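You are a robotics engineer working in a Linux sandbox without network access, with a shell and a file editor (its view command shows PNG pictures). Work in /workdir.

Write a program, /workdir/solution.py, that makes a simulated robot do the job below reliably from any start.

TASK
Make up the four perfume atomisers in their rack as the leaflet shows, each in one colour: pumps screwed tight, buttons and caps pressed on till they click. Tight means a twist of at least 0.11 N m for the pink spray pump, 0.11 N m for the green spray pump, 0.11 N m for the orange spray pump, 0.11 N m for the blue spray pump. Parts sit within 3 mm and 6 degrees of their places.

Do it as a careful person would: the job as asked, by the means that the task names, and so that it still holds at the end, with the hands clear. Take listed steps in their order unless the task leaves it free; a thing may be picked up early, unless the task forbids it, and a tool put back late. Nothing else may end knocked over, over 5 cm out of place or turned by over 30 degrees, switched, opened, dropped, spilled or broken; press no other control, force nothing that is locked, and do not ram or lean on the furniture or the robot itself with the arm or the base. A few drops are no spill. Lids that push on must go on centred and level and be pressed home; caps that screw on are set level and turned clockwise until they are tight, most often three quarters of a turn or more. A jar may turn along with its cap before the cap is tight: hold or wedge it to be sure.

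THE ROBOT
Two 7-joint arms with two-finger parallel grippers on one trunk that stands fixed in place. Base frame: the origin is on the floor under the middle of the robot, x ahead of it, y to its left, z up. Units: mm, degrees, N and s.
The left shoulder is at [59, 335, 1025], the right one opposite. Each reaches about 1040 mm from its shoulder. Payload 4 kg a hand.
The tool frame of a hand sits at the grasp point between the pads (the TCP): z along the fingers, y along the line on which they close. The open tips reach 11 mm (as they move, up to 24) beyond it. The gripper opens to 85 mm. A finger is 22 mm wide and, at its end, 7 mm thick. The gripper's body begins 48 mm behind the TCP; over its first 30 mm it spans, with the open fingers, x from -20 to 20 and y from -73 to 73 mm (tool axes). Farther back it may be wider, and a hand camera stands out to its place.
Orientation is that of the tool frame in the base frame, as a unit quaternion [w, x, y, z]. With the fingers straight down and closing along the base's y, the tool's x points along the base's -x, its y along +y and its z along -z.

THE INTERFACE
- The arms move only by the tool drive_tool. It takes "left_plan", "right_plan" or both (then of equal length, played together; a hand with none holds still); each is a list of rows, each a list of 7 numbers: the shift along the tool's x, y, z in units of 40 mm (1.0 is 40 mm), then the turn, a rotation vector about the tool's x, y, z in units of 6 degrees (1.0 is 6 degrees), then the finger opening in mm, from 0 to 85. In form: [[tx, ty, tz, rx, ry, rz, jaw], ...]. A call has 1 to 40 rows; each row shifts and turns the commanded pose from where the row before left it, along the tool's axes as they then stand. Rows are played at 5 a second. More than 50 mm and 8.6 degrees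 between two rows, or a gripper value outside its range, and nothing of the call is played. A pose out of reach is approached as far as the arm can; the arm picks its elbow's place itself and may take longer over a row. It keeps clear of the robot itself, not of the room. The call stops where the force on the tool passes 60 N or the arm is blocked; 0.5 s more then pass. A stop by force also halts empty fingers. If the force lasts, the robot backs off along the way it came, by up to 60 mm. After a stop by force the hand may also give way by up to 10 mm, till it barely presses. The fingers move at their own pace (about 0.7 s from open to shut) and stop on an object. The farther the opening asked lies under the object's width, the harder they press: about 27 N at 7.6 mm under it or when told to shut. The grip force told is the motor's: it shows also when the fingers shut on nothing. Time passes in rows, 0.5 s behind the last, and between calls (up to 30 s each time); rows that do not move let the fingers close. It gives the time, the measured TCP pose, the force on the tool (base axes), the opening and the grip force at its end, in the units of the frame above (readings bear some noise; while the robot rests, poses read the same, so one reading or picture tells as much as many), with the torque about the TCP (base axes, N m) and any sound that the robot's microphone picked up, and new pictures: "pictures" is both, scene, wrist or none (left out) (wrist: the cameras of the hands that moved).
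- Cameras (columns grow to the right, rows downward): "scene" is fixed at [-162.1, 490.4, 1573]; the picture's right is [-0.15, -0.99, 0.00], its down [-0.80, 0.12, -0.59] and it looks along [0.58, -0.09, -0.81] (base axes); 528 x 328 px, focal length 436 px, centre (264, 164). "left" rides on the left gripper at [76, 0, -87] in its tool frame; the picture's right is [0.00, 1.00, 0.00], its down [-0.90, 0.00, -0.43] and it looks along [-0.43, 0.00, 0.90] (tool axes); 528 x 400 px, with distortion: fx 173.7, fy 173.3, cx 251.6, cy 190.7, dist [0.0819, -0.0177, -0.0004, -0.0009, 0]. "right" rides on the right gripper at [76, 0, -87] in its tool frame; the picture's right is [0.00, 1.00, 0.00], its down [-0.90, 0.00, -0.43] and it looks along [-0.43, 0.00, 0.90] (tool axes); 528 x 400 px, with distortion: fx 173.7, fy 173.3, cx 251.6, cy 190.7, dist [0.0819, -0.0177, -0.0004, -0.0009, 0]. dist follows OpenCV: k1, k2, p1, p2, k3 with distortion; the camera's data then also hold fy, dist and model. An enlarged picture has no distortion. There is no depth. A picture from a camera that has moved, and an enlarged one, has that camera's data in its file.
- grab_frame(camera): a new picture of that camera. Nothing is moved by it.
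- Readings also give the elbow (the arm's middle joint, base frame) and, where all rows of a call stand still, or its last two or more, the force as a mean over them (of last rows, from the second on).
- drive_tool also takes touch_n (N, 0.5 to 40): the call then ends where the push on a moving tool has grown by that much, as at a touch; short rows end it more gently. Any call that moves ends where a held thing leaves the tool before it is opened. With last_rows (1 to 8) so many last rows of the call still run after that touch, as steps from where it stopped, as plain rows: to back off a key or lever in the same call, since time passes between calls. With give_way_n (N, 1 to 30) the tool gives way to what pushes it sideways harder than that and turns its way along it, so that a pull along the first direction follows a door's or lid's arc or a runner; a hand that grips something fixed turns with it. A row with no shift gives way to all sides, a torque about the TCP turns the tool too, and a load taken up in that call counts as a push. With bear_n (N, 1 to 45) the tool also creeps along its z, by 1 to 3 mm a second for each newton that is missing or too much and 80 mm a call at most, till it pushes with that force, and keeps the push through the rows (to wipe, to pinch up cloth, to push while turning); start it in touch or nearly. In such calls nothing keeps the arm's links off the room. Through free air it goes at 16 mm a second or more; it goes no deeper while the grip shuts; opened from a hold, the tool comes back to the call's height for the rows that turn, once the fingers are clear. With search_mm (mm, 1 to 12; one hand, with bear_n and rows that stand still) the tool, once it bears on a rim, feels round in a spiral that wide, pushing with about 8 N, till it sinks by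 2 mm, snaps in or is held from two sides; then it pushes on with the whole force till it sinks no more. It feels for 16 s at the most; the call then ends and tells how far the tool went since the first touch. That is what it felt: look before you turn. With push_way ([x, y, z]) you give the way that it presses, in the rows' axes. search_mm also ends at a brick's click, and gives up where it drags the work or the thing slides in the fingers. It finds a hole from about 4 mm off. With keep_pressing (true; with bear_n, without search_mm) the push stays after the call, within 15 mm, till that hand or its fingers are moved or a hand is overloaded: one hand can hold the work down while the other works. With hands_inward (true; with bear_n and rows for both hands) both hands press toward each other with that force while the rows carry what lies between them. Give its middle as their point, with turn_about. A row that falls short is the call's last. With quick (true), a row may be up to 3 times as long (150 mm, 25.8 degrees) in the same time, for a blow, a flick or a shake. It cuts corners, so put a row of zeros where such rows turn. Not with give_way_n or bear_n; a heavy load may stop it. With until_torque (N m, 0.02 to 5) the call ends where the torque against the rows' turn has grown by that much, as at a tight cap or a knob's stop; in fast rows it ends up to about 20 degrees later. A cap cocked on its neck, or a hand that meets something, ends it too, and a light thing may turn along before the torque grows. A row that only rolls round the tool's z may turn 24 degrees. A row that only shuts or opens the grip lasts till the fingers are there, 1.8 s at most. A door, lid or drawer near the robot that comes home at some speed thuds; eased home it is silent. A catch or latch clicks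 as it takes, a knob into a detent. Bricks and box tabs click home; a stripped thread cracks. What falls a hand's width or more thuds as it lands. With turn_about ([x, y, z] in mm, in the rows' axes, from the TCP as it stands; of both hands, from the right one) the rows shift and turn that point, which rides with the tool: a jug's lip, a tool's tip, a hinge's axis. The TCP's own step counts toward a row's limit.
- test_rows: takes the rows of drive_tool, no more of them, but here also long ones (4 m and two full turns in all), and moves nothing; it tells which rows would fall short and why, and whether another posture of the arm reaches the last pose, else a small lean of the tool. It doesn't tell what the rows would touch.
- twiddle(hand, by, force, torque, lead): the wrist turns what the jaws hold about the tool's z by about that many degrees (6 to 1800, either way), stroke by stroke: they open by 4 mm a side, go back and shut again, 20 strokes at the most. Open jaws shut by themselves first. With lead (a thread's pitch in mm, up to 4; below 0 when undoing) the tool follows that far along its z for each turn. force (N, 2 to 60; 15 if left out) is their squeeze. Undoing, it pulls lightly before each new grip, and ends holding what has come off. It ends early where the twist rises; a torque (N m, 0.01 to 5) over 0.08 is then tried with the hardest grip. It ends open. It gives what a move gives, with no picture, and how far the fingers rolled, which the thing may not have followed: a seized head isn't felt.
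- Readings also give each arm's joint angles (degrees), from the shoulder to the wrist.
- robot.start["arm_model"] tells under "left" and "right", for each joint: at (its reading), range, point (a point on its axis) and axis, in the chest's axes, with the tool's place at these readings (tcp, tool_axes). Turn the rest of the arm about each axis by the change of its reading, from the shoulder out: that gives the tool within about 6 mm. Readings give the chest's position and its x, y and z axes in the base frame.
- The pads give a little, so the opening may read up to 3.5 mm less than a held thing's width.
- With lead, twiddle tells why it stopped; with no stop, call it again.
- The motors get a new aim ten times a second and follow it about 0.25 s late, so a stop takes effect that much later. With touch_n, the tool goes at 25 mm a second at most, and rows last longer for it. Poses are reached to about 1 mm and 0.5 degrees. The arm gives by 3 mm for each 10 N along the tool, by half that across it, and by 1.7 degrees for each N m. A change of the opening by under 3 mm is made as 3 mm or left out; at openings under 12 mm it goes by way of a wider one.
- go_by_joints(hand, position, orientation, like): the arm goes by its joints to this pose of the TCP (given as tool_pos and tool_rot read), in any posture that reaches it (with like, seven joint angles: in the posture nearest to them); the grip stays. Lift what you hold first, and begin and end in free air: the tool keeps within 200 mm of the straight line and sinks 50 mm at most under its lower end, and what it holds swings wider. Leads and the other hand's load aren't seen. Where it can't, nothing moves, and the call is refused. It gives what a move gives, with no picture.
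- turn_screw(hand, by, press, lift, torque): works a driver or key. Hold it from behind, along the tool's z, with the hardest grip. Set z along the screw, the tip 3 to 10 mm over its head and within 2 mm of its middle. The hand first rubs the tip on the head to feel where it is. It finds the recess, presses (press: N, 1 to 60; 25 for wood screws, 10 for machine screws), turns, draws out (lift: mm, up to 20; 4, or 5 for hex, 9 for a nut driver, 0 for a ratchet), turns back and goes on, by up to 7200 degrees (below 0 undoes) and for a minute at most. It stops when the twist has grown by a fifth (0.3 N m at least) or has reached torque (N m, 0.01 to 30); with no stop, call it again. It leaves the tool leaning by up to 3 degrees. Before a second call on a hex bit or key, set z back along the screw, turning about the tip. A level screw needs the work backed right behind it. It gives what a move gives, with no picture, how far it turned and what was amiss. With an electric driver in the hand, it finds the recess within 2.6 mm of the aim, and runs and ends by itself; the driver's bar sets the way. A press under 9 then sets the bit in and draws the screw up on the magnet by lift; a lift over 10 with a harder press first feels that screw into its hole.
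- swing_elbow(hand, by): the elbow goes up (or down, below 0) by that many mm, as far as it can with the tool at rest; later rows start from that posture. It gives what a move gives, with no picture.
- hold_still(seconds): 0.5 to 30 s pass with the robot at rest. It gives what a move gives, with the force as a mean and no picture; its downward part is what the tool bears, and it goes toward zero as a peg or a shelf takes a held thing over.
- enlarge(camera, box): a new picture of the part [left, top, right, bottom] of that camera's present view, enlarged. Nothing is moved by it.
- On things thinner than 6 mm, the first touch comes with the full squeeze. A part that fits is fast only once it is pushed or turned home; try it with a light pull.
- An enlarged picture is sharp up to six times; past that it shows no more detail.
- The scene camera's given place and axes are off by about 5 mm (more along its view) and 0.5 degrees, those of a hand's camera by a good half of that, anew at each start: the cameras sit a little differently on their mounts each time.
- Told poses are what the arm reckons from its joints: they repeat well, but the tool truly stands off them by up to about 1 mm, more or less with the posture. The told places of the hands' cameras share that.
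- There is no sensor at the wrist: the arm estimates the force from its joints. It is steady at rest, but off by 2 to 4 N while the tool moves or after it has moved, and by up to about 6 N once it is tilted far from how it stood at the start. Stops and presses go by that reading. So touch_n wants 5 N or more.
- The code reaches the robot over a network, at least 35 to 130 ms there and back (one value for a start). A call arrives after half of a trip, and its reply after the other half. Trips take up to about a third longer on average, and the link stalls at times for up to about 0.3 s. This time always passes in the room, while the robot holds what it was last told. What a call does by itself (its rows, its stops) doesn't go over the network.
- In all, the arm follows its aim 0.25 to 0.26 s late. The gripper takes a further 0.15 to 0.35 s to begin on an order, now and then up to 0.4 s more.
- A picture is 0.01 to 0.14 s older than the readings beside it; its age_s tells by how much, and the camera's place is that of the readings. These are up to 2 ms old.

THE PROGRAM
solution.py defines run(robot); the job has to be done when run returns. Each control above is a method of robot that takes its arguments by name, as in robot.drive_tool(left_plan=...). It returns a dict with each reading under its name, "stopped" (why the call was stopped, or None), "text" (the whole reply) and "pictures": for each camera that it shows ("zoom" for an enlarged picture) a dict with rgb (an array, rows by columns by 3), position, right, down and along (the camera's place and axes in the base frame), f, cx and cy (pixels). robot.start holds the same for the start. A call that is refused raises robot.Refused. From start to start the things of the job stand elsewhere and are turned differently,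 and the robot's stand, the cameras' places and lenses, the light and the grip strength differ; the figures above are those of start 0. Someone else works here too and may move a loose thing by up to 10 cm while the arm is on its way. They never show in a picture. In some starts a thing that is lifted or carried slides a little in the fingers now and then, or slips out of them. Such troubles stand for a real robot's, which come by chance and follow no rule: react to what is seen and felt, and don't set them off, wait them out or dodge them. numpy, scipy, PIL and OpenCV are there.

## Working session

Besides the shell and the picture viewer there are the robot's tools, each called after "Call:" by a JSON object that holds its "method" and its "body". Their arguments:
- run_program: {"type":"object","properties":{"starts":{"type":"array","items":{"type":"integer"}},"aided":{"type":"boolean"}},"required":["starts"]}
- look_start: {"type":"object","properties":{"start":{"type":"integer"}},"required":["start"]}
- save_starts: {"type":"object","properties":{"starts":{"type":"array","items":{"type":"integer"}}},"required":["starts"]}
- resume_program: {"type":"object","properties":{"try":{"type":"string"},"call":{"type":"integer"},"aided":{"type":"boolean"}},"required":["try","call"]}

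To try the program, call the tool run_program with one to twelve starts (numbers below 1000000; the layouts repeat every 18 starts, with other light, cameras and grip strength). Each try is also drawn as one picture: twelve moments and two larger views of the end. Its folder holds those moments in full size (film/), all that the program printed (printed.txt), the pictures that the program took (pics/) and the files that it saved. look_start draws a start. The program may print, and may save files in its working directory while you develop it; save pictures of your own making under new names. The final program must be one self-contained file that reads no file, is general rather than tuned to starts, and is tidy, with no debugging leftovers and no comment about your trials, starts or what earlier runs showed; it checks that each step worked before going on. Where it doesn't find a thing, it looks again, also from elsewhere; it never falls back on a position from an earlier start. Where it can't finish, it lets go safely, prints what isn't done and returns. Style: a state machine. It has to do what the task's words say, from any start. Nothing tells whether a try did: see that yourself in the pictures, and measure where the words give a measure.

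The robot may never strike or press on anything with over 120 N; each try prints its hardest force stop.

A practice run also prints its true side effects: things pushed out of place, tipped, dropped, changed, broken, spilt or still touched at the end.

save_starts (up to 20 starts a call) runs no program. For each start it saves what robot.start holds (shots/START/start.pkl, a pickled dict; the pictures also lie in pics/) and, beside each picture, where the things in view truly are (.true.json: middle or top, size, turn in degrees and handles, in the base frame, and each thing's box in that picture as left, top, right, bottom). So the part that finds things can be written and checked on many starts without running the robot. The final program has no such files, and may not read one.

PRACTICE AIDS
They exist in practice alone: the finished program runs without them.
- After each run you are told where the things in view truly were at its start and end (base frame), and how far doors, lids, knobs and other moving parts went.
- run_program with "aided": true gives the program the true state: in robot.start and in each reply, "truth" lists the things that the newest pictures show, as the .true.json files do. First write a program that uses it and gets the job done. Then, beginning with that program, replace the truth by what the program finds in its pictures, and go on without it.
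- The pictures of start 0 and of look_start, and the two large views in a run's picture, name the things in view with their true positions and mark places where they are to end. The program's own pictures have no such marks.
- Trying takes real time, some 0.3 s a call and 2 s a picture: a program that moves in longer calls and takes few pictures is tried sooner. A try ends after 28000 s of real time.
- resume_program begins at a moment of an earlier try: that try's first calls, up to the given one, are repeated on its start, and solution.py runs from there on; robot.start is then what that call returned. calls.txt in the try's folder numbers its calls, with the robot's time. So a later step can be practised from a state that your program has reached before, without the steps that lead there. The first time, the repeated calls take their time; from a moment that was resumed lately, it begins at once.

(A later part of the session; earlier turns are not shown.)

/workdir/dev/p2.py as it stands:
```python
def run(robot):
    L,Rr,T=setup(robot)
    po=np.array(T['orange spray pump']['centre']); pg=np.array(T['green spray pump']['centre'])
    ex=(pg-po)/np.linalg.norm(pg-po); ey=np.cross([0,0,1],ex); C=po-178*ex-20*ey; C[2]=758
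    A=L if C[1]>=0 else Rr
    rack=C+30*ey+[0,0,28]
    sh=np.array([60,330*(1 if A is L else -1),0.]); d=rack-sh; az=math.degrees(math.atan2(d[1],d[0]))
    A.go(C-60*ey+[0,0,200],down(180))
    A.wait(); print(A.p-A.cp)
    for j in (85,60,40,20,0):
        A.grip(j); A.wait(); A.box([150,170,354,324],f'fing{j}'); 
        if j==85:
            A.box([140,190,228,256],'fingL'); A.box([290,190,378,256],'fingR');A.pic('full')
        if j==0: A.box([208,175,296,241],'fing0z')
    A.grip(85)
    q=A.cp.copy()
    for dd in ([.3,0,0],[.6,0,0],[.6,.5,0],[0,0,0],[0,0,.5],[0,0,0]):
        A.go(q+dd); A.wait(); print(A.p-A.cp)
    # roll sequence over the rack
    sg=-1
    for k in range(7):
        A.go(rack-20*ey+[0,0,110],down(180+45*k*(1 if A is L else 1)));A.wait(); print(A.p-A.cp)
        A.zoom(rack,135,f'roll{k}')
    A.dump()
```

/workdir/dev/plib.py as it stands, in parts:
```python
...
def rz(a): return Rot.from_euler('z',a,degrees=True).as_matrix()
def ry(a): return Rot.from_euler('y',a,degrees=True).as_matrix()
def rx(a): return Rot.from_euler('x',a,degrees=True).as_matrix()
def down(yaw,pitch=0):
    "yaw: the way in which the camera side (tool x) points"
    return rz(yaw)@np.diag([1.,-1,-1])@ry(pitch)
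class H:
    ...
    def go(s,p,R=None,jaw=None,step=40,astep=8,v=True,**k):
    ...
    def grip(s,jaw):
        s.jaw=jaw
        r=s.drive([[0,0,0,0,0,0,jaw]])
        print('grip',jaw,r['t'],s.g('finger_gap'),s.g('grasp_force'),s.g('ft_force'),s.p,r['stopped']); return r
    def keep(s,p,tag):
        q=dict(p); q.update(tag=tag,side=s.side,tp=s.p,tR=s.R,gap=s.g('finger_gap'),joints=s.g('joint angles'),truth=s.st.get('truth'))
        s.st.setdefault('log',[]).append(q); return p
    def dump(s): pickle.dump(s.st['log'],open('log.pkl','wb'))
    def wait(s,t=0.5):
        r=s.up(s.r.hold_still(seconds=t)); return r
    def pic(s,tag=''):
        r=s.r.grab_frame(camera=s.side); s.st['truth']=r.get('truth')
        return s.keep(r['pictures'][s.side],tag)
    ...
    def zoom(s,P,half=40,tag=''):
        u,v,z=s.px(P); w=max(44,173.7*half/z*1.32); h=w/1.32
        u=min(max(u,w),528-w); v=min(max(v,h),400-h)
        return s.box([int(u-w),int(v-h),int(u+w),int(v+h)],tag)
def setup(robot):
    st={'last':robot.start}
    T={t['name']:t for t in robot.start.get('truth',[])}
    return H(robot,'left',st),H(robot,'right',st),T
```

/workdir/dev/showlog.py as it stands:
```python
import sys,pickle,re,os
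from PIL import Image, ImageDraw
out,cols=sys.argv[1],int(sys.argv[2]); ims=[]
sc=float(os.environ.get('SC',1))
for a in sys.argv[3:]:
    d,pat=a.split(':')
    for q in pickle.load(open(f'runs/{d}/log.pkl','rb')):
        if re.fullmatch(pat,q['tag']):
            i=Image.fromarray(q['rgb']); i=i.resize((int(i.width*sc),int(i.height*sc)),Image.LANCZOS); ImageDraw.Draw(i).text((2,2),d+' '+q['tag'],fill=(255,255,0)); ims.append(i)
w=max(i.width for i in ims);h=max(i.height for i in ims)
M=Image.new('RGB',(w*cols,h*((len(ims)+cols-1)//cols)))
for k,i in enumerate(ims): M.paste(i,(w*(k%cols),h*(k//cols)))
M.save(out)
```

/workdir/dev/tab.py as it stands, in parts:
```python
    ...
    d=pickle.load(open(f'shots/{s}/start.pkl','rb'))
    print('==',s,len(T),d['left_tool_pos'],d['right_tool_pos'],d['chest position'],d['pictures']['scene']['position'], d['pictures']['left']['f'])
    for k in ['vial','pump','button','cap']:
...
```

View /workdir/dev/a.png

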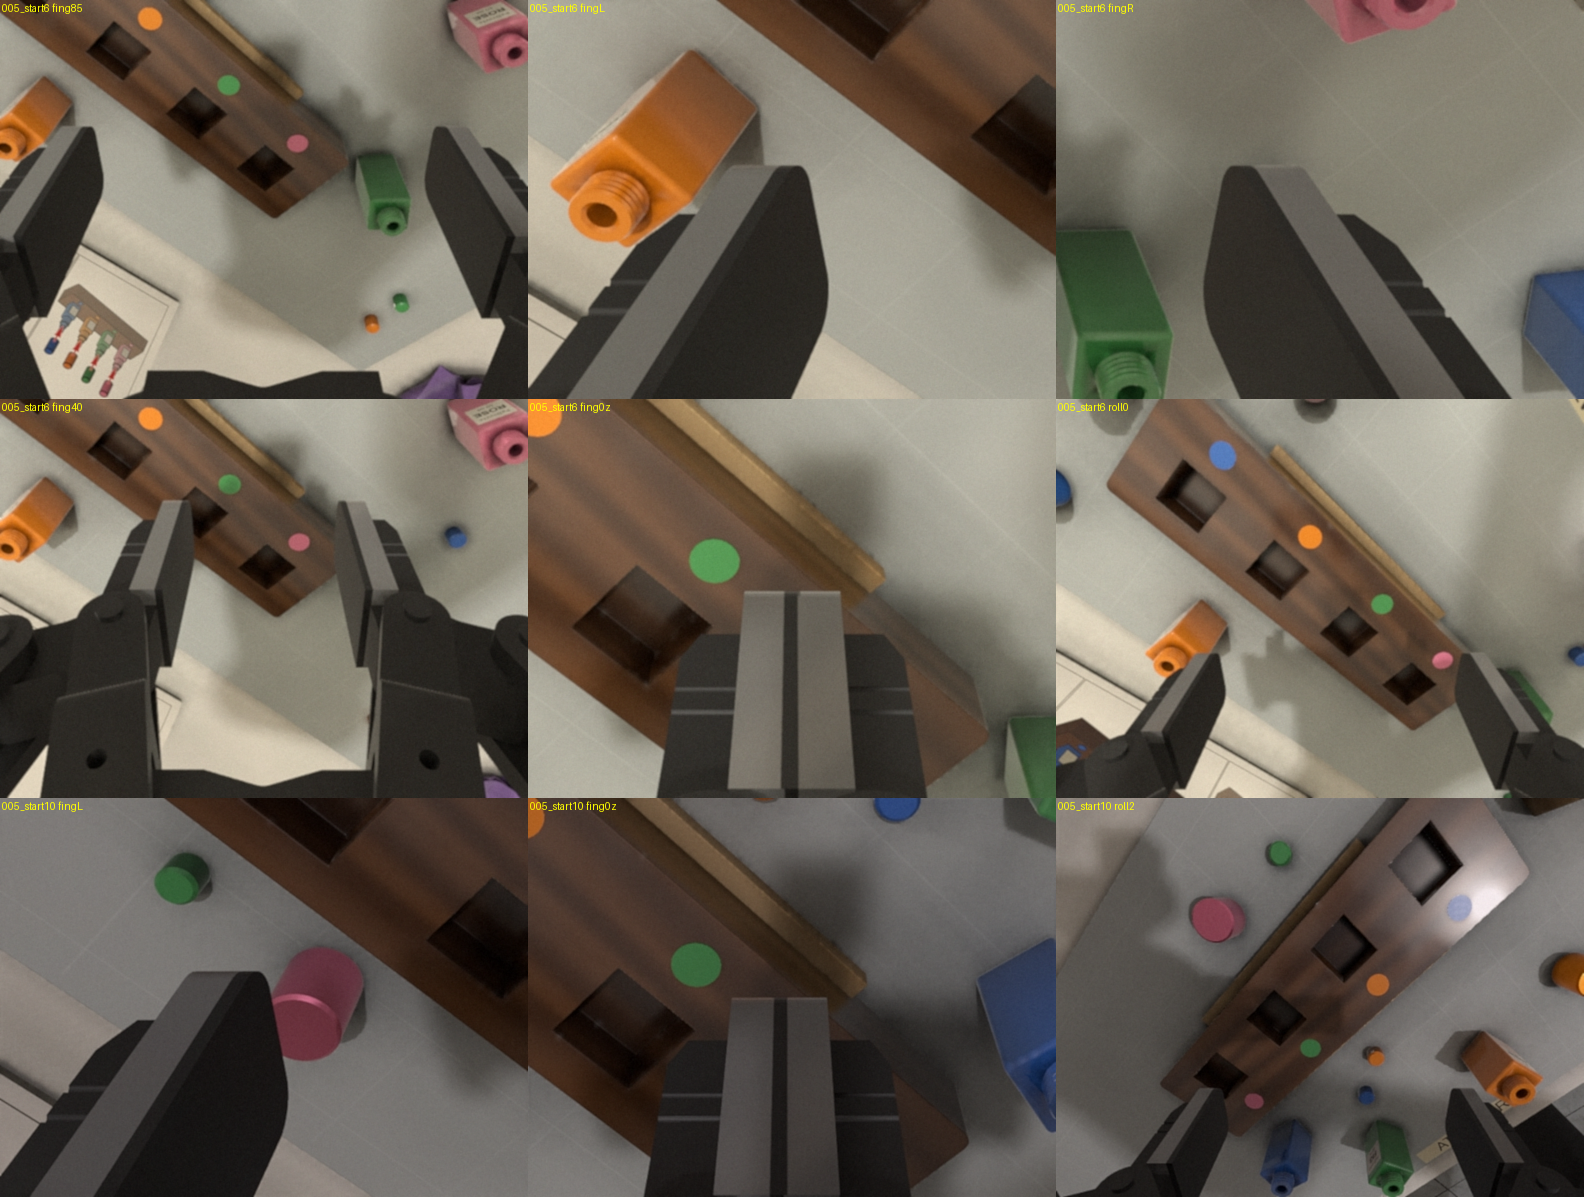

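```bash
cd /workdir; cat > dev/ba.py <<'E'
import sys,pickle,numpy as np,cv2
sys.path.insert(0,'dev')
from plib import *
from scipy.optimize import least_squares
from scipy.ndimage import map_coordinates, gaussian_filter
def cam(q,x=np.zeros(6)):
    C=np.array([q['right'],q['down'],q['along']]).T; u,_,vt=np.linalg.svd(C); C=u@vt
    return q['position']+q['tR']@x[:3], q['tR']@Rot.from_rotvec(x[3:6],degrees=True).as_matrix()@q['tR'].T@C
def proj(q,P,x=np.zeros(6)):
    p,C=cam(q,x); c=(np.atleast_2d(P)-p)@C
    return np.c_[q['cx']-.5+q['f']*c[:,0]/c[:,2],q['cy']-.5+q['f']*c[:,1]/c[:,2]]
def back(q,uv,z,x=np.zeros(6)):
    p,C=cam(q,x); uv=np.atleast_2d(uv); d=np.c_[(uv[:,0]+.5-q['cx'])/q['f'],(uv[:,1]+.5-q['cy'])/q['f'],np.ones(len(uv))]@C.T
    return p+d*((z-p[2])/d[:,2])[:,None]
def edges(img,pts,nrm,r):
    s=np.arange(-r,r+.01,.25); P=pts[:,None]+s[None,:,None]*nrm[:,None]
    v=np.stack([map_coordinates(img[...,c],[P[...,1],P[...,0]],order=1,mode='nearest') for c in range(3)],-1)
    g=np.linalg.norm(gaussian_filter(v,(0,3,0),order=(0,1,0)),axis=2)
    k=g[:,2:-2].argmax(1)+2; i=np.arange(len(k)); a,b,c=g[i,k-1],g[i,k],g[i,k+1]
    return pts+(s[k]+.25*np.clip(.5*(a-c)/(a-2*b+c-1e-9),-1,1))[:,None]*nrm,b
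def dot(q,P):
    img=q['rgb'].astype(float); a=np.linspace(0,2*np.pi,48,endpoint=False); U=np.c_[np.cos(a),np.sin(a),0*a]; P=P.copy(); rad=7
    for r in (11,6,3,2):
        pts=proj(q,P+rad*U); c=proj(q,P)
        if pts.min()<3 or pts[:,0].max()>524 or pts[:,1].max()>395: return None
        n=pts-c; n/=np.linalg.norm(n,axis=1)[:,None]
        e,w=edges(img,pts,n,r); E=back(q,e,P[2])
        s=least_squares(lambda x:np.linalg.norm(E[:,:2]-x[:2],axis=1)-x[2],[*P[:2],rad],loss='cauchy',f_scale=.3); P[:2]=s.x[:2]; rad=s.x[2]
    if np.median(abs(s.fun))>.12 or not 6<rad<8: return None
    return proj(q,P)[0],rad
if __name__=='__main__':
  out={}
  for d in sys.argv[1:]:
    log=pickle.load(open(f'runs/{d}/log.pkl','rb'))
    T={t['name']:t for q in log for t in (q['truth'] or [])}
    po=np.array(T['orange spray pump']['centre']); a=T['orange spray pump']['yaw']; ex=rz(a)[:,0]; ey=rz(a)[:,1]
    rack=po-178*ex+10*ey; rack[2]=786
    obs=[]
    for q in log:
        if not q['tag'].startswith(('roll','fing85','fing60','fing40')): continue
        for k in range(4):
            o=dot(q,rack+(k-1.5)*65*ex-23*ey)
            if o: obs.append((q,k,o[0],o[1]))
    def res(x):
        R=rz(a+x[9]); return np.r_[np.concatenate([(proj(q,rack+x[6:9]+R@[(k-1.5)*x[10],-23,0],x)[0]-uv)/q['f']*230/.3 for q,k,uv,_ in obs]),x[:3]/3,x[3:6]/.3]
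    s=least_squares(res,np.r_[np.zeros(10),65],loss='soft_l1')
    cov=np.linalg.inv(s.jac.T@s.jac)
    print(d,len(obs),'cam',s.x[:6],'rack',rz(a).T@s.x[6:9],s.x[9:],'rms mm',round(np.std(s.fun[:-6])*.3,2),'rad',round(np.mean([o[3] for o in obs]),2)); print('     sd',np.sqrt(np.diag(cov)))
    out[d]=(s.x,rack,a)
  pickle.dump(out,open('dev/ba.pkl','wb'))
E
python3 dev/ba.py 005_start6 005_start10 005_start17 005_start0 005_start3 005_start9
```

```text
005_start6 37 cam [-1.29 -0.95  0.14  0.   -0.04  0.08] rack [-0.38 -1.45 -0.13] [ 0.26 64.47] rms mm 0.15 rad 7.21
     sd [0.46 0.52 2.98 0.14 0.11 0.17 0.08 0.08 3.12 0.18 0.31]
005_start10 36 cam [-1.6   0.8  -0.58 -0.1   0.14  0.11] rack [1.23 0.52 3.16] [ 0.06 63.55] rms mm 0.13 rad 7.18
     sd [0.45 0.55 3.04 0.15 0.11 0.17 0.08 0.08 3.24 0.18 0.33]
005_start17 37 cam [ 1.84  0.89 -0.01 -0.09  0.09  0.03] rack [-0.23  0.54  2.  ] [-0.19 63.78] rms mm 0.13 rad 7.11
     sd [0.47 0.53 2.99 0.14 0.11 0.17 0.08 0.08 3.19 0.18 0.34]
005_start0 35 cam [-1.05  0.23  0.64 -0.15  0.01  0.  ] rack [0.55 0.15 0.21] [-0.07 64.16] rms mm 0.18 rad 7.21
     sd [0.57 0.61 3.08 0.17 0.12 0.19 0.15 0.16 3.32 0.2  0.38]
005_start3 37 cam [ 1.28  1.39 -0.12  0.17 -0.16  0.06] rack [-1.32 -0.4   4.78] [ 0.28 63.94] rms mm 0.21 rad 7.16
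     sd [0.65 0.61 2.96 0.17 0.13 0.19 0.15 0.17 3.18 0.2  0.38]
005_start9 37 cam [ 1.74 -0.08 -0.32 -0.04 -0.32  0.14] rack [-0.83 -0.49 -3.64] [ 0.04 63.99] rms mm 0.13 rad 6.94
     sd [0.56 0.55 2.97 0.15 0.14 0.19 0.14 0.16 3.2  0.2  0.37]
```

```bash
cd /workdir; cat >> dev/plib.py <<'E'
import builtins
def print(*a,**k):
    with open('out.txt','a') as f: builtins.print(*a,**k,file=f)
E
sed -i 's/^from plib import \*/from plib import *\nfrom builtins import print/' dev/ba.py
cat > dev/p3.py <<'E'
def run(robot):
    L,A,T=setup(robot)
    show=np.array([520,-20,900.]); Rs=down(180); Rh=np.array([[0,0,1],[1,0,0],[0,1,0.]]).T   # x up, z along +y
    Rh=rx(90)@down(90)
    L.go([520,60,1080],down(180))
    for name,zg,w in (('orange spray pump',786+24-3+24,25),('pink atomiser cap',758+24+12,25),('blue spray button',758+24+3,13),('green perfume vial',758+24+35,28)):
        P=np.array(T[name]['centre']); yaw=T[name]['yaw'] if 'vial' in name else 90
        if 'vial' in name: yaw=(yaw-45)%90+45
        R0=down(yaw)
        if 'vial' in name: L.go([450,300,1080])
        A.go([P[0],P[1],900],R0,jaw=w+16); A.go([P[0],P[1],zg+45]); A.wait(); A.zoom(P+[0,0,15 if 'pump' in name else 0],25,name+' pre')
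        A.go([P[0],P[1],zg],step=15); A.grip(0); A.zoom(A.p+[0,0,-24],30,name+' grip')
        A.go([P[0],P[1],920],step=25); A.zoom(A.p+[0,0,-34],40,name+' held')
        A.go(show,Rh)
        c=show+[0,24 if 'pump' not in name else 40,0]
        L.go([c[0]-10,c[1],1010],down(180)); L.wait(); L.zoom(c,40,name+' side'); 
        if 'pump' in name: L.zoom(show-[0,50,0],110,'gripper'); A.keep(dict(rgb=np.zeros((2,2,3),np.uint8)),'Apose')
        L.go([c[0]-10,c[1]+130,930],down(180)); L.wait(); L.zoom(c,25,name+' under')
        L.go([c[0]-10,c[1]+130,1030],down(180))
        if 'vial' in name: L.go([450,300,1080])
        A.go([P[0],P[1],920],R0); A.go([P[0],P[1],zg+20]); A.go([P[0],P[1],zg+.5],step=8); A.grip(w+16); A.go([P[0],P[1],900])
    # gripper from the side
    A.go(show,Rh,jaw=40); L.go([show[0]-10,show[1]-30,1060],down(180)); L.zoom(show-[0,50,0],120,'gripper40')
    A.go(show,ry(90)@Rh);  L.zoom(show-[0,50,0],120,'gripper40b'); A.keep(dict(rgb=np.zeros((2,2,3),np.uint8)),'Apose')
    L.go([560,300,1060])
    # leaflet
    A.go([600,-100,1000],down(0,0)); A.go([840,-100,960],down(0,40)); A.pic('leaf')
    for P in ([990,-190,900],[990,-100,900],[940,60,820]): A.zoom(P,55,'leafz')
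    A.dump()
E
cat dev/plib.py dev/p3.py > solution.py
```

```text
(no output)
```

Call:
{"method": "run_program", "body": {"starts": [2], "aided": true}}

```text
start 2: the program ran to its end; ended at 127 s after 104 calls; force stops 0; side effects: none; picture: runs/006_start2/film.png
truly, at the start (base frame, mm): pink perfume vial middle [681.0, 224.0, 788.0], turned 176.0 degrees; green perfume vial middle [627.0, 84.0, 788.0], turned -96.0 degrees; orange perfume vial middle [576.0, 209.0, 788.0], turned 141.0 degrees; blue perfume vial middle [758.0, 164.0, 788.0], turned 170.0 degrees; pink spray pump middle [706.0, -283.0, 798.0], turned -90.0 degrees; pink spray button middle [550.0, 2.0, 763.0], turned -145.0 degrees; pink atomiser cap middle [548.0, -210.0, 771.0], turned 46.0 degrees; green spray pump middle [706.0, -393.0, 798.0], turned -90.0 degrees; green spray button middle [747.0, 218.0, 763.0], turned -179.0 degrees; green atomiser cap middle [609.0, -300.0, 771.0], turned -47.0 degrees; orange spray pump middle [706.0, -228.0, 798.0], turned -90.0 degrees; orange spray button middle [586.0, 122.0, 763.0], turned -112.0 degrees; orange atomiser cap middle [538.0, -306.0, 771.0], turned -17.0 degrees; blue spray pump middle [706.0, -338.0, 798.0], turned -90.0 degrees; blue spray button middle [617.0, -44.0, 763.0], turned -106.0 degrees; blue atomiser cap middle [798.0, -293.0, 771.0], turned 168.0 degrees
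truly, at the end (base frame, mm): pink perfume vial middle [681.0, 224.0, 788.0], turned 176.0 degrees; green perfume vial middle [627.0, 84.0, 788.0], turned -96.0 degrees; orange perfume vial middle [576.0, 209.0, 788.0], turned 141.0 degrees; blue perfume vial middle [758.0, 164.0, 788.0], turned 170.0 degrees; pink spray pump middle [706.0, -283.0, 798.0], turned -90.0 degrees; pink spray button middle [550.0, 2.0, 763.0], turned -145.0 degrees; pink atomiser cap middle [548.0, -210.0, 771.0], turned 46.0 degrees; green spray pump middle [706.0, -393.0, 798.0], turned -90.0 degrees; green spray button middle [747.0, 218.0, 763.0], turned -179.0 degrees; green atomiser cap middle [609.0, -300.0, 771.0], turned -47.0 degrees; orange spray pump middle [706.0, -227.0, 798.0], turned -90.0 degrees; orange spray button middle [586.0, 122.0, 763.0], turned -112.0 degrees; orange atomiser cap middle [538.0, -306.0, 771.0], turned -17.0 degrees; blue spray pump middle [706.0, -338.0, 798.0], turned -90.0 degrees; blue spray button middle [617.0, -44.0, 763.0], turned -106.0 degrees; blue atomiser cap middle [798.0, -293.0, 771.0], turned 168.0 degrees
```

```bash
cd /workdir; grep -a '^grip\|EXTRA' runs/006_start2/out.txt | cut -c1-200; grep -a '^go' runs/006_start2/out.txt | tail -4 | cut -c1-250;  python3 dev/showlog.py dev/a.png 3 '006_start2:.*pump.*|.*(cap|button) (side|under)'; python3 dev/showlog.py dev/b.png 3 '006_start2:.*vial (side|under)|gripper.*|leaf.*'
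```

```text
grip 0 8.5 24.9 33.2 [-0.9, -1.0, 0.2] [ 706.3 -227.8  831.1] None
grip 41 26.7 41.2 0.1 [0.6, 0.1, 0.5] [ 706.1 -227.5  831.9] None
grip 0 34.0 24.4 32.8 [-0.3, 0.0, 1.7] [ 548.  -209.   793.9] None
grip 41 51.6 40.9 0.0 [0.1, -0.8, 0.5] [ 548.2 -209.4  794.8] None
grip 0 59.9 0.0 26.6 [0.0, 0.3, 0.6] [604.1 -75.8 785.2] None
grip 29 78.5 28.8 0.0 [-0.9, 0.4, 1.4] [604.  -75.5 786.1] None
grip 0 87.8 0.0 26.3 [0.7, -0.3, 0.4] [604.9 -75.6 817.3] None
grip 44 108.5 43.7 0.1 [-1.6, 0.1, 1.2] [604.9 -75.4 817.5] None
go right n=12 t=118.3 real=3.1 to [520. -20. 900.] err [ -11.6 -169.3   -0.5] [ 0.41 -5.67 -0.  ] F [-0.5, -1.2, 2.2] gap 39.5 0.0 None [121.3, -101.5, 100.9, 92.1, 5.9, 60.7, 11.9]
go left n=9 t=120.7 real=2.9 to [ 560.  300. 1060.] err [ 0.2  0.3 -0.8] [ 0.23 -0.   -0.  ] F [1.6, -0.6, 1.0] gap 85.1 0.0 None [-13.8, 29.7, -30.4, 68.5, 14.4, 85.4, 165.8]
go right n=12 t=123.8 real=4.4 to [ 600. -100. 1000.] err [  -3.6 -161.6    0.2] [ 0.    0.11 -5.73] F [-0.1, -0.1, 1.6] gap 39.5 0.0 None [157.6, -42.9, 122.8, 70.0, 35.2, 84.4, -24.4]
go right n=7 t=126.6 real=1.9 to [ 840. -100.  960.] err [  -4.6 -139.     1.5] [ 3.59  0.02 -4.18] F [-1.2, -0.2, 1.0] gap 39.5 0.2 None [163.3, -51.4, 133.8, 70.6, 61.1, 37.4, -38.5]
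```

View /workdir/dev/a.png

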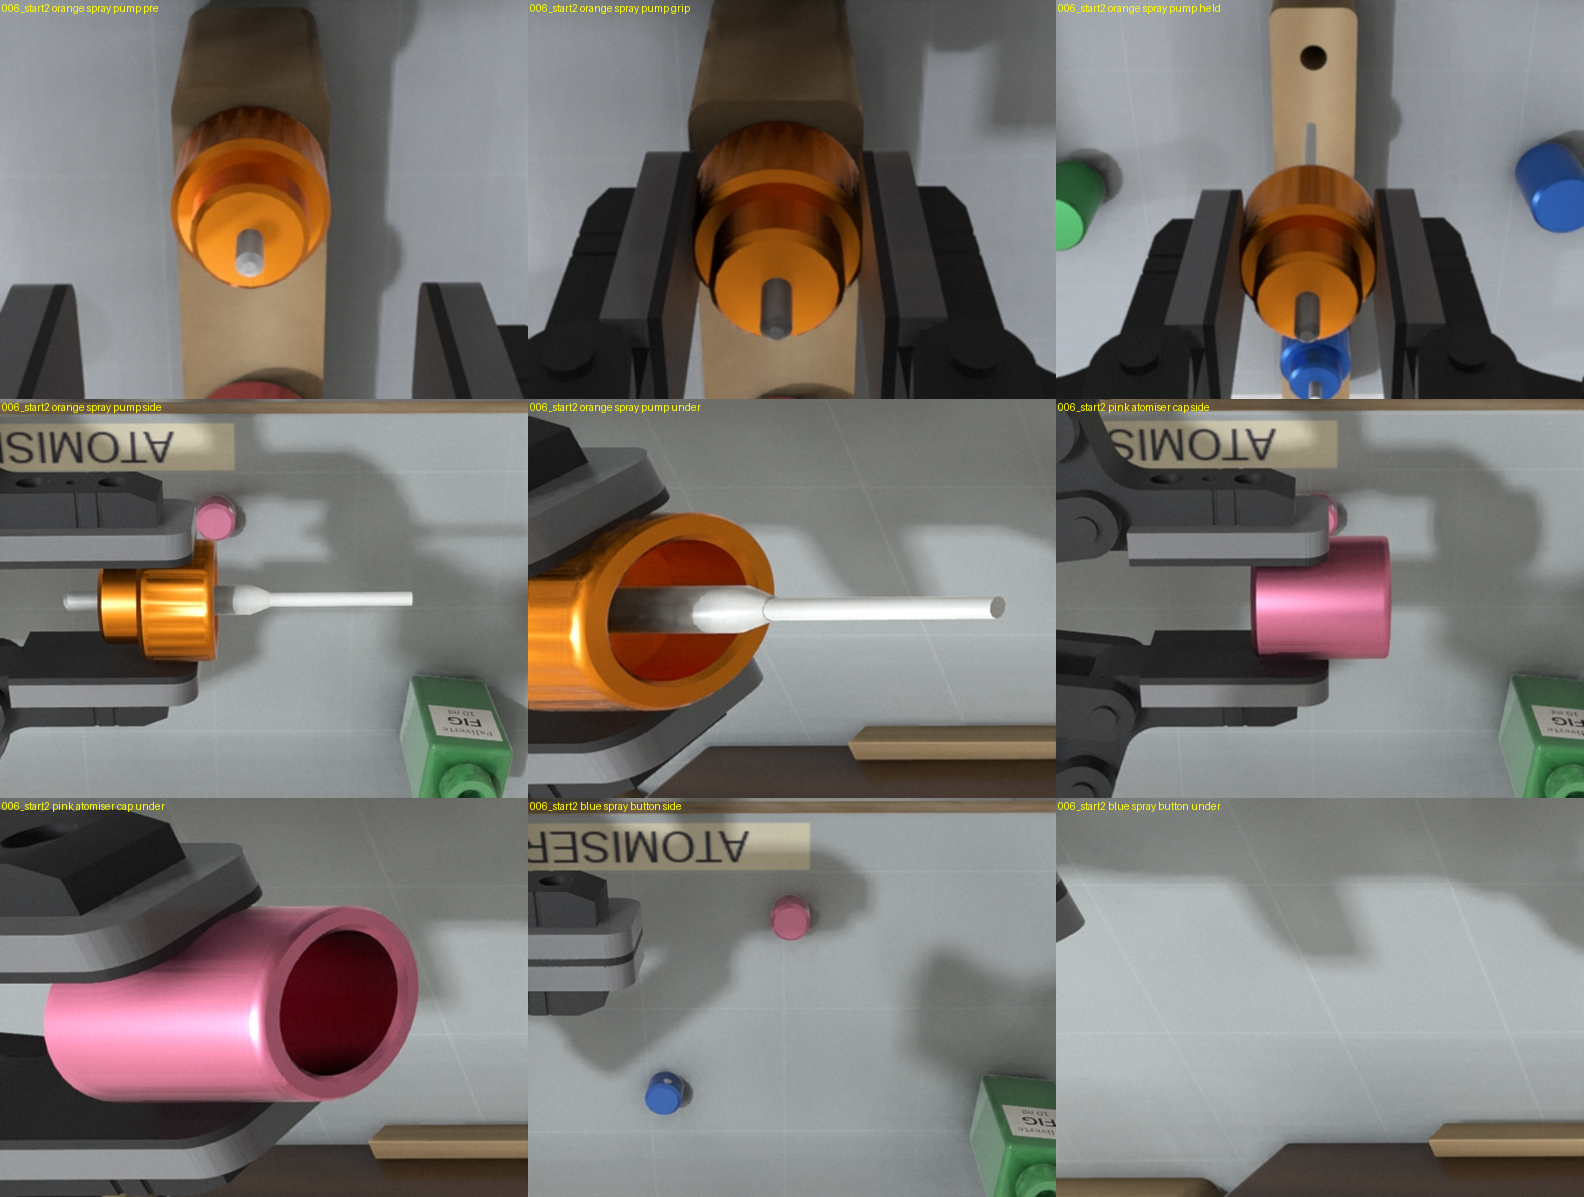

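View /workdir/dev/b.png

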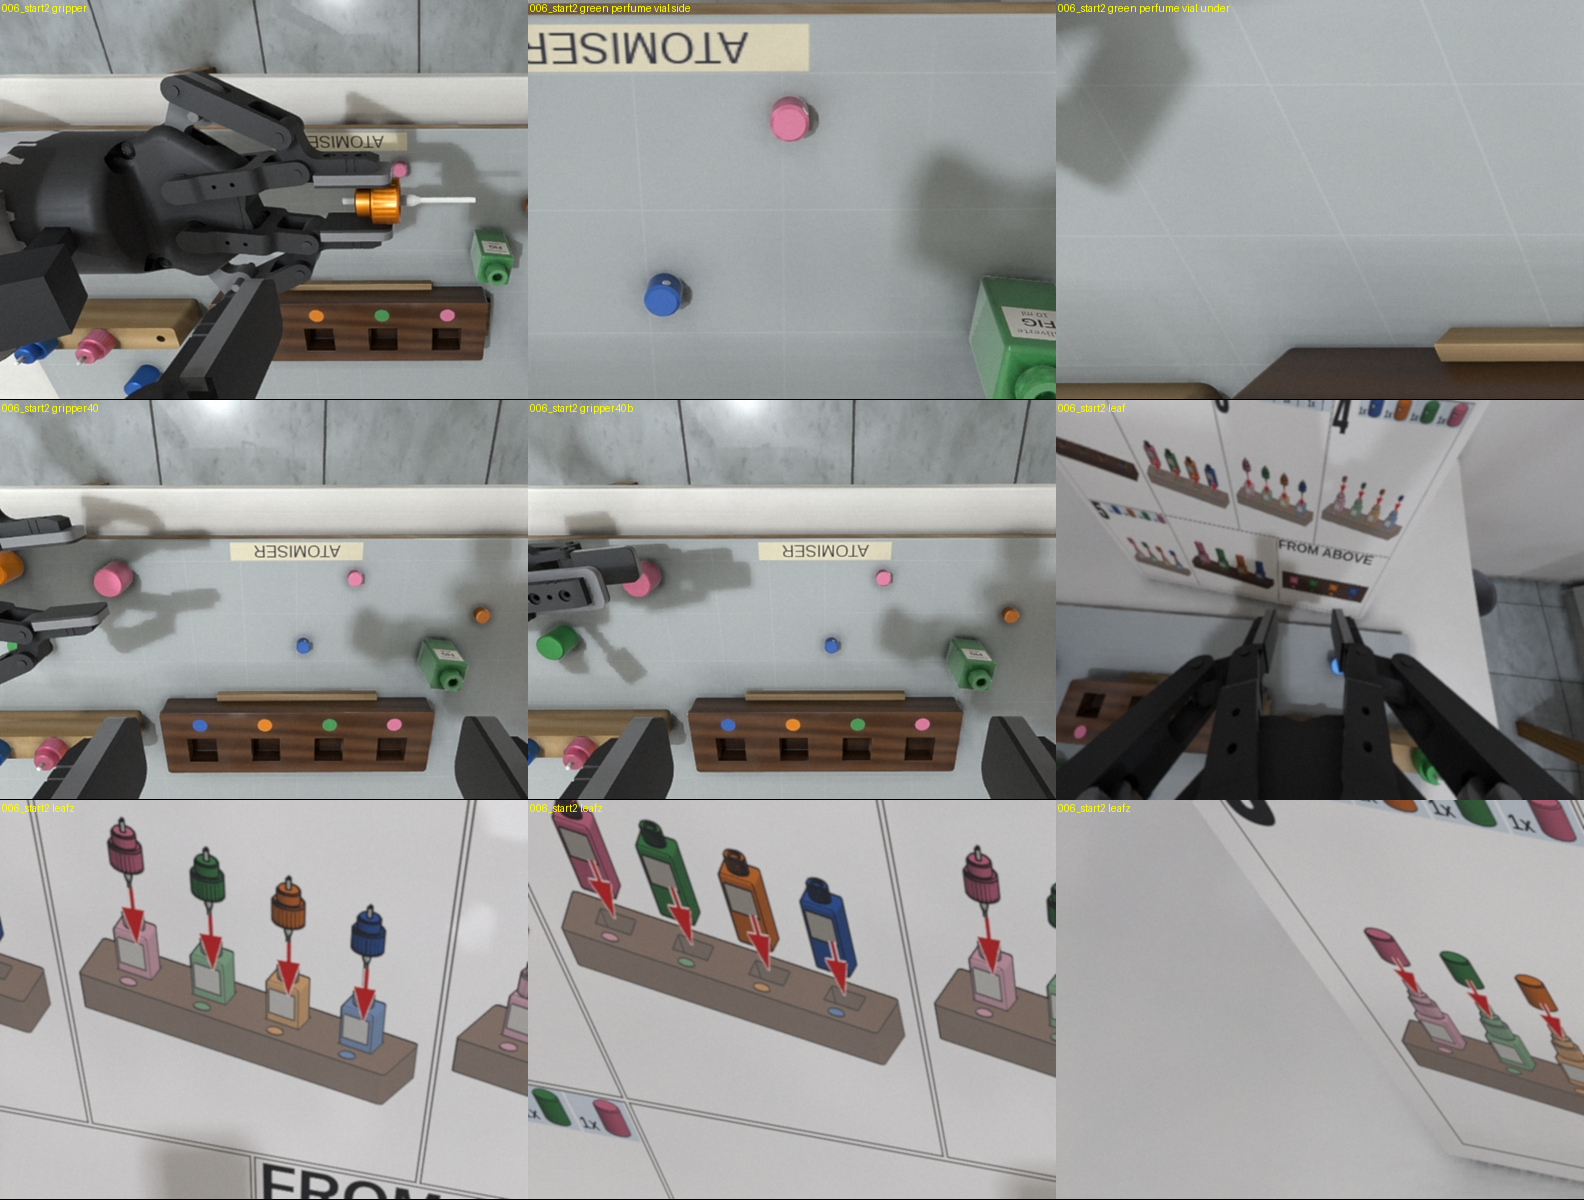

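```bash
cd /workdir; grep -a '^go right' runs/006_start2/out.txt | sed 's/real=[0-9.]* //; s/F \[.*\] gap/gap/' | cut -c1-200 | sed -n '1,26p'; cat > dev/kin0.py <<'E'
import pickle,sys,re,numpy as np
from scipy.spatial.transform import Rotation as Rot
np.set_printoptions(precision=2,suppress=True,linewidth=200)
def zero(m):
    P=np.array(m['point'],float);A=np.array(m['axis'],float);A/=np.linalg.norm(A,axis=1)[:,None];t=np.array(m['tcp'],float);X=np.array(m['tool_axes'],float).T
    for i in range(7):
        R=Rot.from_rotvec(-A[i]*m['at'][i],degrees=True).as_matrix()
        P[i+1:]=(P[i+1:]-P[i])@R.T+P[i];A[i+1:]=A[i+1:]@R.T;t=R@(t-P[i])+P[i];X=R@X
    return P,A,t,X
if __name__=='__main__':
  for s in (2,):
    d=pickle.load(open(f'shots/{s}/start.pkl','rb'))
    for side in ('left','right'):
        P,A,t,X=zero(d['arm_model'][side]); print(np.c_[P,A],t,X.ravel())
E
python3 dev/kin0.py
```

```text
go right n=12 t=4.1 to [ 706. -228.  900.] err [ 0.   0.5 -0.9] [ 0.24 -0.08  0.16] gap 41.7 0.1 None [173.0, -60.5, 134.9, 46.0, 38.2, 84.6, 66.1]
go right n=1 t=4.9 to [ 706. -228.  876.] err [0.3 0.6 1.1] [-0.   -0.16 -0.  ] gap 41.7 0.2 None [172.3, -61.4, 134.8, 48.8, 39.2, 81.4, 65.0]
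go right n=3 t=7.2 to [ 706. -228.  831.] err [ 0.4 -0.1  0.2] [-0.   -0.16 -0.  ] gap 41.7 0.0 None [171.9, -63.8, 136.8, 52.4, 39.4, 75.7, 64.0]
go right n=4 t=9.9 to [ 706. -228.  920.] err [-0.4  0.8  0.4] [ 0. -0. -0.] gap 24.9 33.0 None [173.5, -59.2, 135.3, 44.1, 37.3, 86.7, 67.1]
go right n=12 t=13.0 to [520. -20. 900.] err [ 0.5 -0.2  0.8] [ 0.  0. -0.] gap 24.9 33.3 None [136.3, -106.5, 96.9, 102.2, 12.4, 30.2, 96.2]
go right n=12 t=22.7 to [ 706. -228.  920.] err [ 0.2  0.3 -0.4] [-0.08  0.08 -0.32] gap 24.9 33.2 None [173.3, -59.2, 135.0, 44.4, 37.4, 86.4, 67.3]
go right n=2 t=24.4 to [ 706. -228.  851.] err [-0.5  0.5 -0.1] [-0.08  0.08 -0.32] gap 24.9 32.7 None [172.2, -62.3, 136.9, 51.5, 38.3, 77.4, 64.9]
go right n=3 t=25.6 to [ 706.  -228.   831.5] err [0.1 0.5 0.7] [-0.08  0.08 -0.16] gap 24.9 32.8 None [171.9, -63.5, 136.9, 52.7, 39.1, 75.4, 64.2]
go right n=2 t=27.9 to [ 706. -228.  900.] err [0.  0.3 0.6] [-0.16  0.16 -0.32] gap 41.2 0.0 None [172.9, -59.8, 135.9, 46.9, 37.2, 83.6, 66.6]
go right n=4 t=29.4 to [ 548. -210.  900.] err [-0.6  0.   0.5] [-0.24  0.08 -0.16] gap 41.7 0.1 None [163.5, -41.3, 132.5, 89.3, 32.9, 63.9, 51.5]
go right n=2 t=30.4 to [ 548. -210.  839.] err [-0.2  1.2 -0.1] [-0.16  0.   -0.32] gap 41.7 0.1 None [165.7, -46.0, 136.3, 93.0, 36.7, 56.1, 48.6]
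go right n=3 t=32.6 to [ 548. -210.  794.] err [-0.1  1.  -0.3] [-0.08  0.08 -0.32] gap 41.2 0.1 None [166.8, -50.2, 138.5, 94.9, 40.9, 51.1, 45.5]
go right n=6 t=35.8 to [ 548. -210.  920.] err [-0.5  0.2  0.5] [-0.08  0.08 -0.32] gap 24.4 32.3 None [162.3, -40.8, 129.6, 87.4, 33.0, 67.5, 51.5]
go right n=12 t=39.0 to [520. -20. 900.] err [ 0.1  0.2 -0.1] [ 0.23  0.   -0.  ] gap 24.4 33.1 None [136.2, -108.1, 95.4, 102.3, 16.8, 30.4, 92.4]
go right n=12 t=48.1 to [ 548. -210.  920.] err [0.1 0.3 1.2] [ 0.    0.16 -0.  ] gap 24.4 32.9 None [162.7, -40.5, 130.4, 87.2, 32.2, 67.4, 51.9]
go right n=3 t=49.3 to [ 548. -210.  814.] err [-0.1  0.6  0.5] [ 0.    0.16 -0.  ] gap 24.4 33.1 None [165.7, -48.5, 136.7, 94.2, 39.5, 53.6, 46.3]
go right n=3 t=50.4 to [ 548.  -210.   794.5] err [0.2 0.6 0.3] [ 0.    0.16 -0.  ] gap 24.4 32.9 None [166.2, -50.4, 137.6, 94.8, 41.3, 51.5, 45.0]
go right n=3 t=52.9 to [ 548. -210.  900.] err [0.3 0.4 0.6] [-0.08  0.24 -0.  ] gap 40.9 0.1 None [163.0, -42.0, 131.1, 88.9, 33.7, 64.6, 50.7]
go right n=5 t=55.2 to [617. -44. 900.] err [-13.  -31.5   0.5] [-0.   -0.16  0.16] gap 28.8 0.1 None [175.5, -71.0, 91.6, 64.8, 72.1, 96.7, 28.9]
go right n=2 t=56.2 to [617. -44. 830.] err [-13.8 -31.6   0. ] [ 0.08 -0.24  0.16] gap 28.8 0.0 None [174.4, -76.3, 94.7, 69.8, 75.5, 90.6, 26.2]
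go right n=4 t=58.7 to [617. -44. 785.] err [-12.9 -31.8   0.1] [ 0.08 -0.08 -0.  ] gap 28.8 0.1 None [174.1, -79.7, 96.9, 71.6, 78.0, 86.9, 25.2]
go right n=6 t=62.2 to [617. -44. 920.] err [-13.6 -33.9  -0.3] [-0.24  0.08  0.16] gap 0.0 27.0 None [175.5, -66.3, 97.1, 63.9, 65.8, 94.1, 31.2]
go right n=12 t=65.4 to [520. -20. 900.] err [-13.  -32.4   1. ] [ 0.  0. -0.] gap 0.0 26.4 None [132.8, -123.8, 77.5, 104.8, 51.0, 44.4, 63.3]
go right n=12 t=75.0 to [617. -44. 920.] err [-13.  -33.7   0.5] [-0.24  0.57  0.16] gap 0.0 26.2 None [175.1, -70.8, 87.9, 64.1, 73.4, 99.3, 28.7]
go right n=3 t=76.2 to [617. -44. 805.] err [-12.7 -31.8  -0.3] [0.08 0.24 0.16] gap 0.0 26.3 None [173.9, -79.6, 93.5, 71.1, 78.8, 89.9, 25.2]
go right n=3 t=77.4 to [617.  -44.  785.5] err [-12.7 -31.9   0.5] [0.08 0.24 0.16] gap 0.0 26.6 None [173.7, -81.0, 94.4, 71.8, 79.9, 88.4, 24.8]
[[  60.    330.   -128.4     0.      0.     -1.  ]
 [  60.05  335.36    0.     -0.      1.      0.  ]
 [  60.03  341.75  210.33    0.     -0.      1.  ]
 [  60.07  335.36  420.76    0.      1.     -0.  ]
 [  60.06  328.97  629.16    0.     -0.      1.  ]
 [  60.1   328.81  735.12   -0.      1.      0.  ]
 [  60.19  328.6   902.52    0.     -0.      1.  ]] [  60.25  328.56 1044.62] [-1. -0.  0.  0. -1. -0.  0. -0.  1.]
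[[  60.   -330.   -128.4     0.      0.      1.  ]
 [  60.   -335.44    0.      0.      1.      0.  ]
 [  59.97 -341.78  210.38   -0.     -0.     -1.  ]
 [  60.02 -335.37  420.74    0.      1.     -0.  ]
 [  60.04 -328.95  629.16   -0.     -0.     -1.  ]
 [  60.02 -328.72  735.03    0.      1.     -0.  ]
 [  60.03 -328.62  902.53   -0.     -0.     -1.  ]] [  60.02 -328.62 1044.53] [-1.  0.  0. -0. -1.  0.  0.  0.  1.]
```

```bash
cd /workdir; cat > dev/kin1.py <<'E'
import pickle,sys,re,numpy as np
sys.path.insert(0,'dev')
from kin0 import *
from plib import down,rz,ry,rx
def fk(Z,q):
    P,A,t,X=Z; R=np.eye(3); o=np.zeros(3); ax=[];pt=[]
    for i in range(7):
        a=R@A[i]; p=R@P[i]+o; ax.append(a); pt.append(p)
        Q=Rot.from_rotvec(a*q[i],degrees=True).as_matrix(); R=Q@R; o=Q@(o-p)+p
    p=R@t+o; ax=np.array(ax); pt=np.array(pt)
    return p+[0,0,1025],R@X,np.r_[np.cross(ax,p-pt).T,ax.T]
def follow(Z,q,p,R,W=np.ones(7),n=20):
    q=np.array(q,float); p0,R0,_=fk(Z,q); rv=Rot.from_matrix(R@R0.T).as_rotvec()
    for k in range(1,n+1):
        pk=p0+(p-p0)*k/n; Rk=Rot.from_rotvec(rv*k/n).as_matrix()@R0
        for _ in range(2):
            a,B,J=fk(Z,q); e=np.r_[pk-a,Rot.from_matrix(Rk@B.T).as_rotvec()]
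            q+=np.degrees(W*(np.linalg.pinv(J*W)@e))
    return q
if __name__=='__main__':
    d=pickle.load(open('shots/2/start.pkl','rb')); Z=zero(d['arm_model']['right'])
    Rh=rx(90)@down(90)
    print(follow(Z,d['right_joint angles'],np.array([706,-228,900.]),down(90)),'[173.0, -60.5, 134.9, 46.0, 38.2, 84.6, 66.1]')
    print(follow(Z,[173.5, -59.2, 135.3, 44.1, 37.3, 86.7, 67.1],np.array([520,-20,900.]),Rh),'[136.3, -106.5, 96.9, 102.2, 12.4, 30.2, 96.2]')
    print(follow(Z,[172.9, -59.8, 135.9, 46.9, 37.2, 83.6, 66.6],np.array([548,-210,900.]),down(90)),'[163.5, -41.3, 132.5, 89.3, 32.9, 63.9, 51.5]')
    q=[-2.7, 33.0, 19.8, 92.0, -12.6, 57.4, -153.9]
    for k in range(1,7): q=follow(Z,q,np.array([528.36,-457.57,896]),down(180+45*k))
    print(q,'[-45.2, 42.4, -50.9, 90.7, 35.6, 64.0, 75.7]')
    Z=zero(d['arm_model']['left'])
    print(follow(Z,[-39.5, 44.6, -45.1, 81.5, 32.5, 67.2, 170.0],np.array([623,16,900.]),down(180)),'[15.8, 58.1, -39.1, 48.1, 32.6, 82.0, 135.8]')
    print(follow(Z,[19.3, 67.0, -31.1, 2.0, 30.7, 111.0, 159.7],np.array([610,281,900.]),down(180)),'[-10.9, 44.0, -30.9, 74.8, 23.0, 67.5, 158.4]')
E
python3 dev/kin1.py
```

```text
[173.   -59.94 135.97  46.59  37.23  83.81  66.49] [173.0, -60.5, 134.9, 46.0, 38.2, 84.6, 66.1]
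[ 136.31 -106.35   97.36  102.24   11.54   30.03   96.96] [136.3, -106.5, 96.9, 102.2, 12.4, 30.2, 96.2]
[163.72 -41.54 132.58  88.94  32.83  64.23  51.46] [163.5, -41.3, 132.5, 89.3, 32.9, 63.9, 51.5]
[-44.63  42.35 -50.25  90.4   35.14  64.14  75.96] [-45.2, 42.4, -50.9, 90.7, 35.6, 64.0, 75.7]
[ 15.99  58.39 -39.49  47.93  33.15  82.15 135.55] [15.8, 58.1, -39.1, 48.1, 32.6, 82.0, 135.8]
[-14.3   45.49 -37.42  75.22  27.8   68.35 155.09] [-10.9, 44.0, -30.9, 74.8, 23.0, 67.5, 158.4]
```

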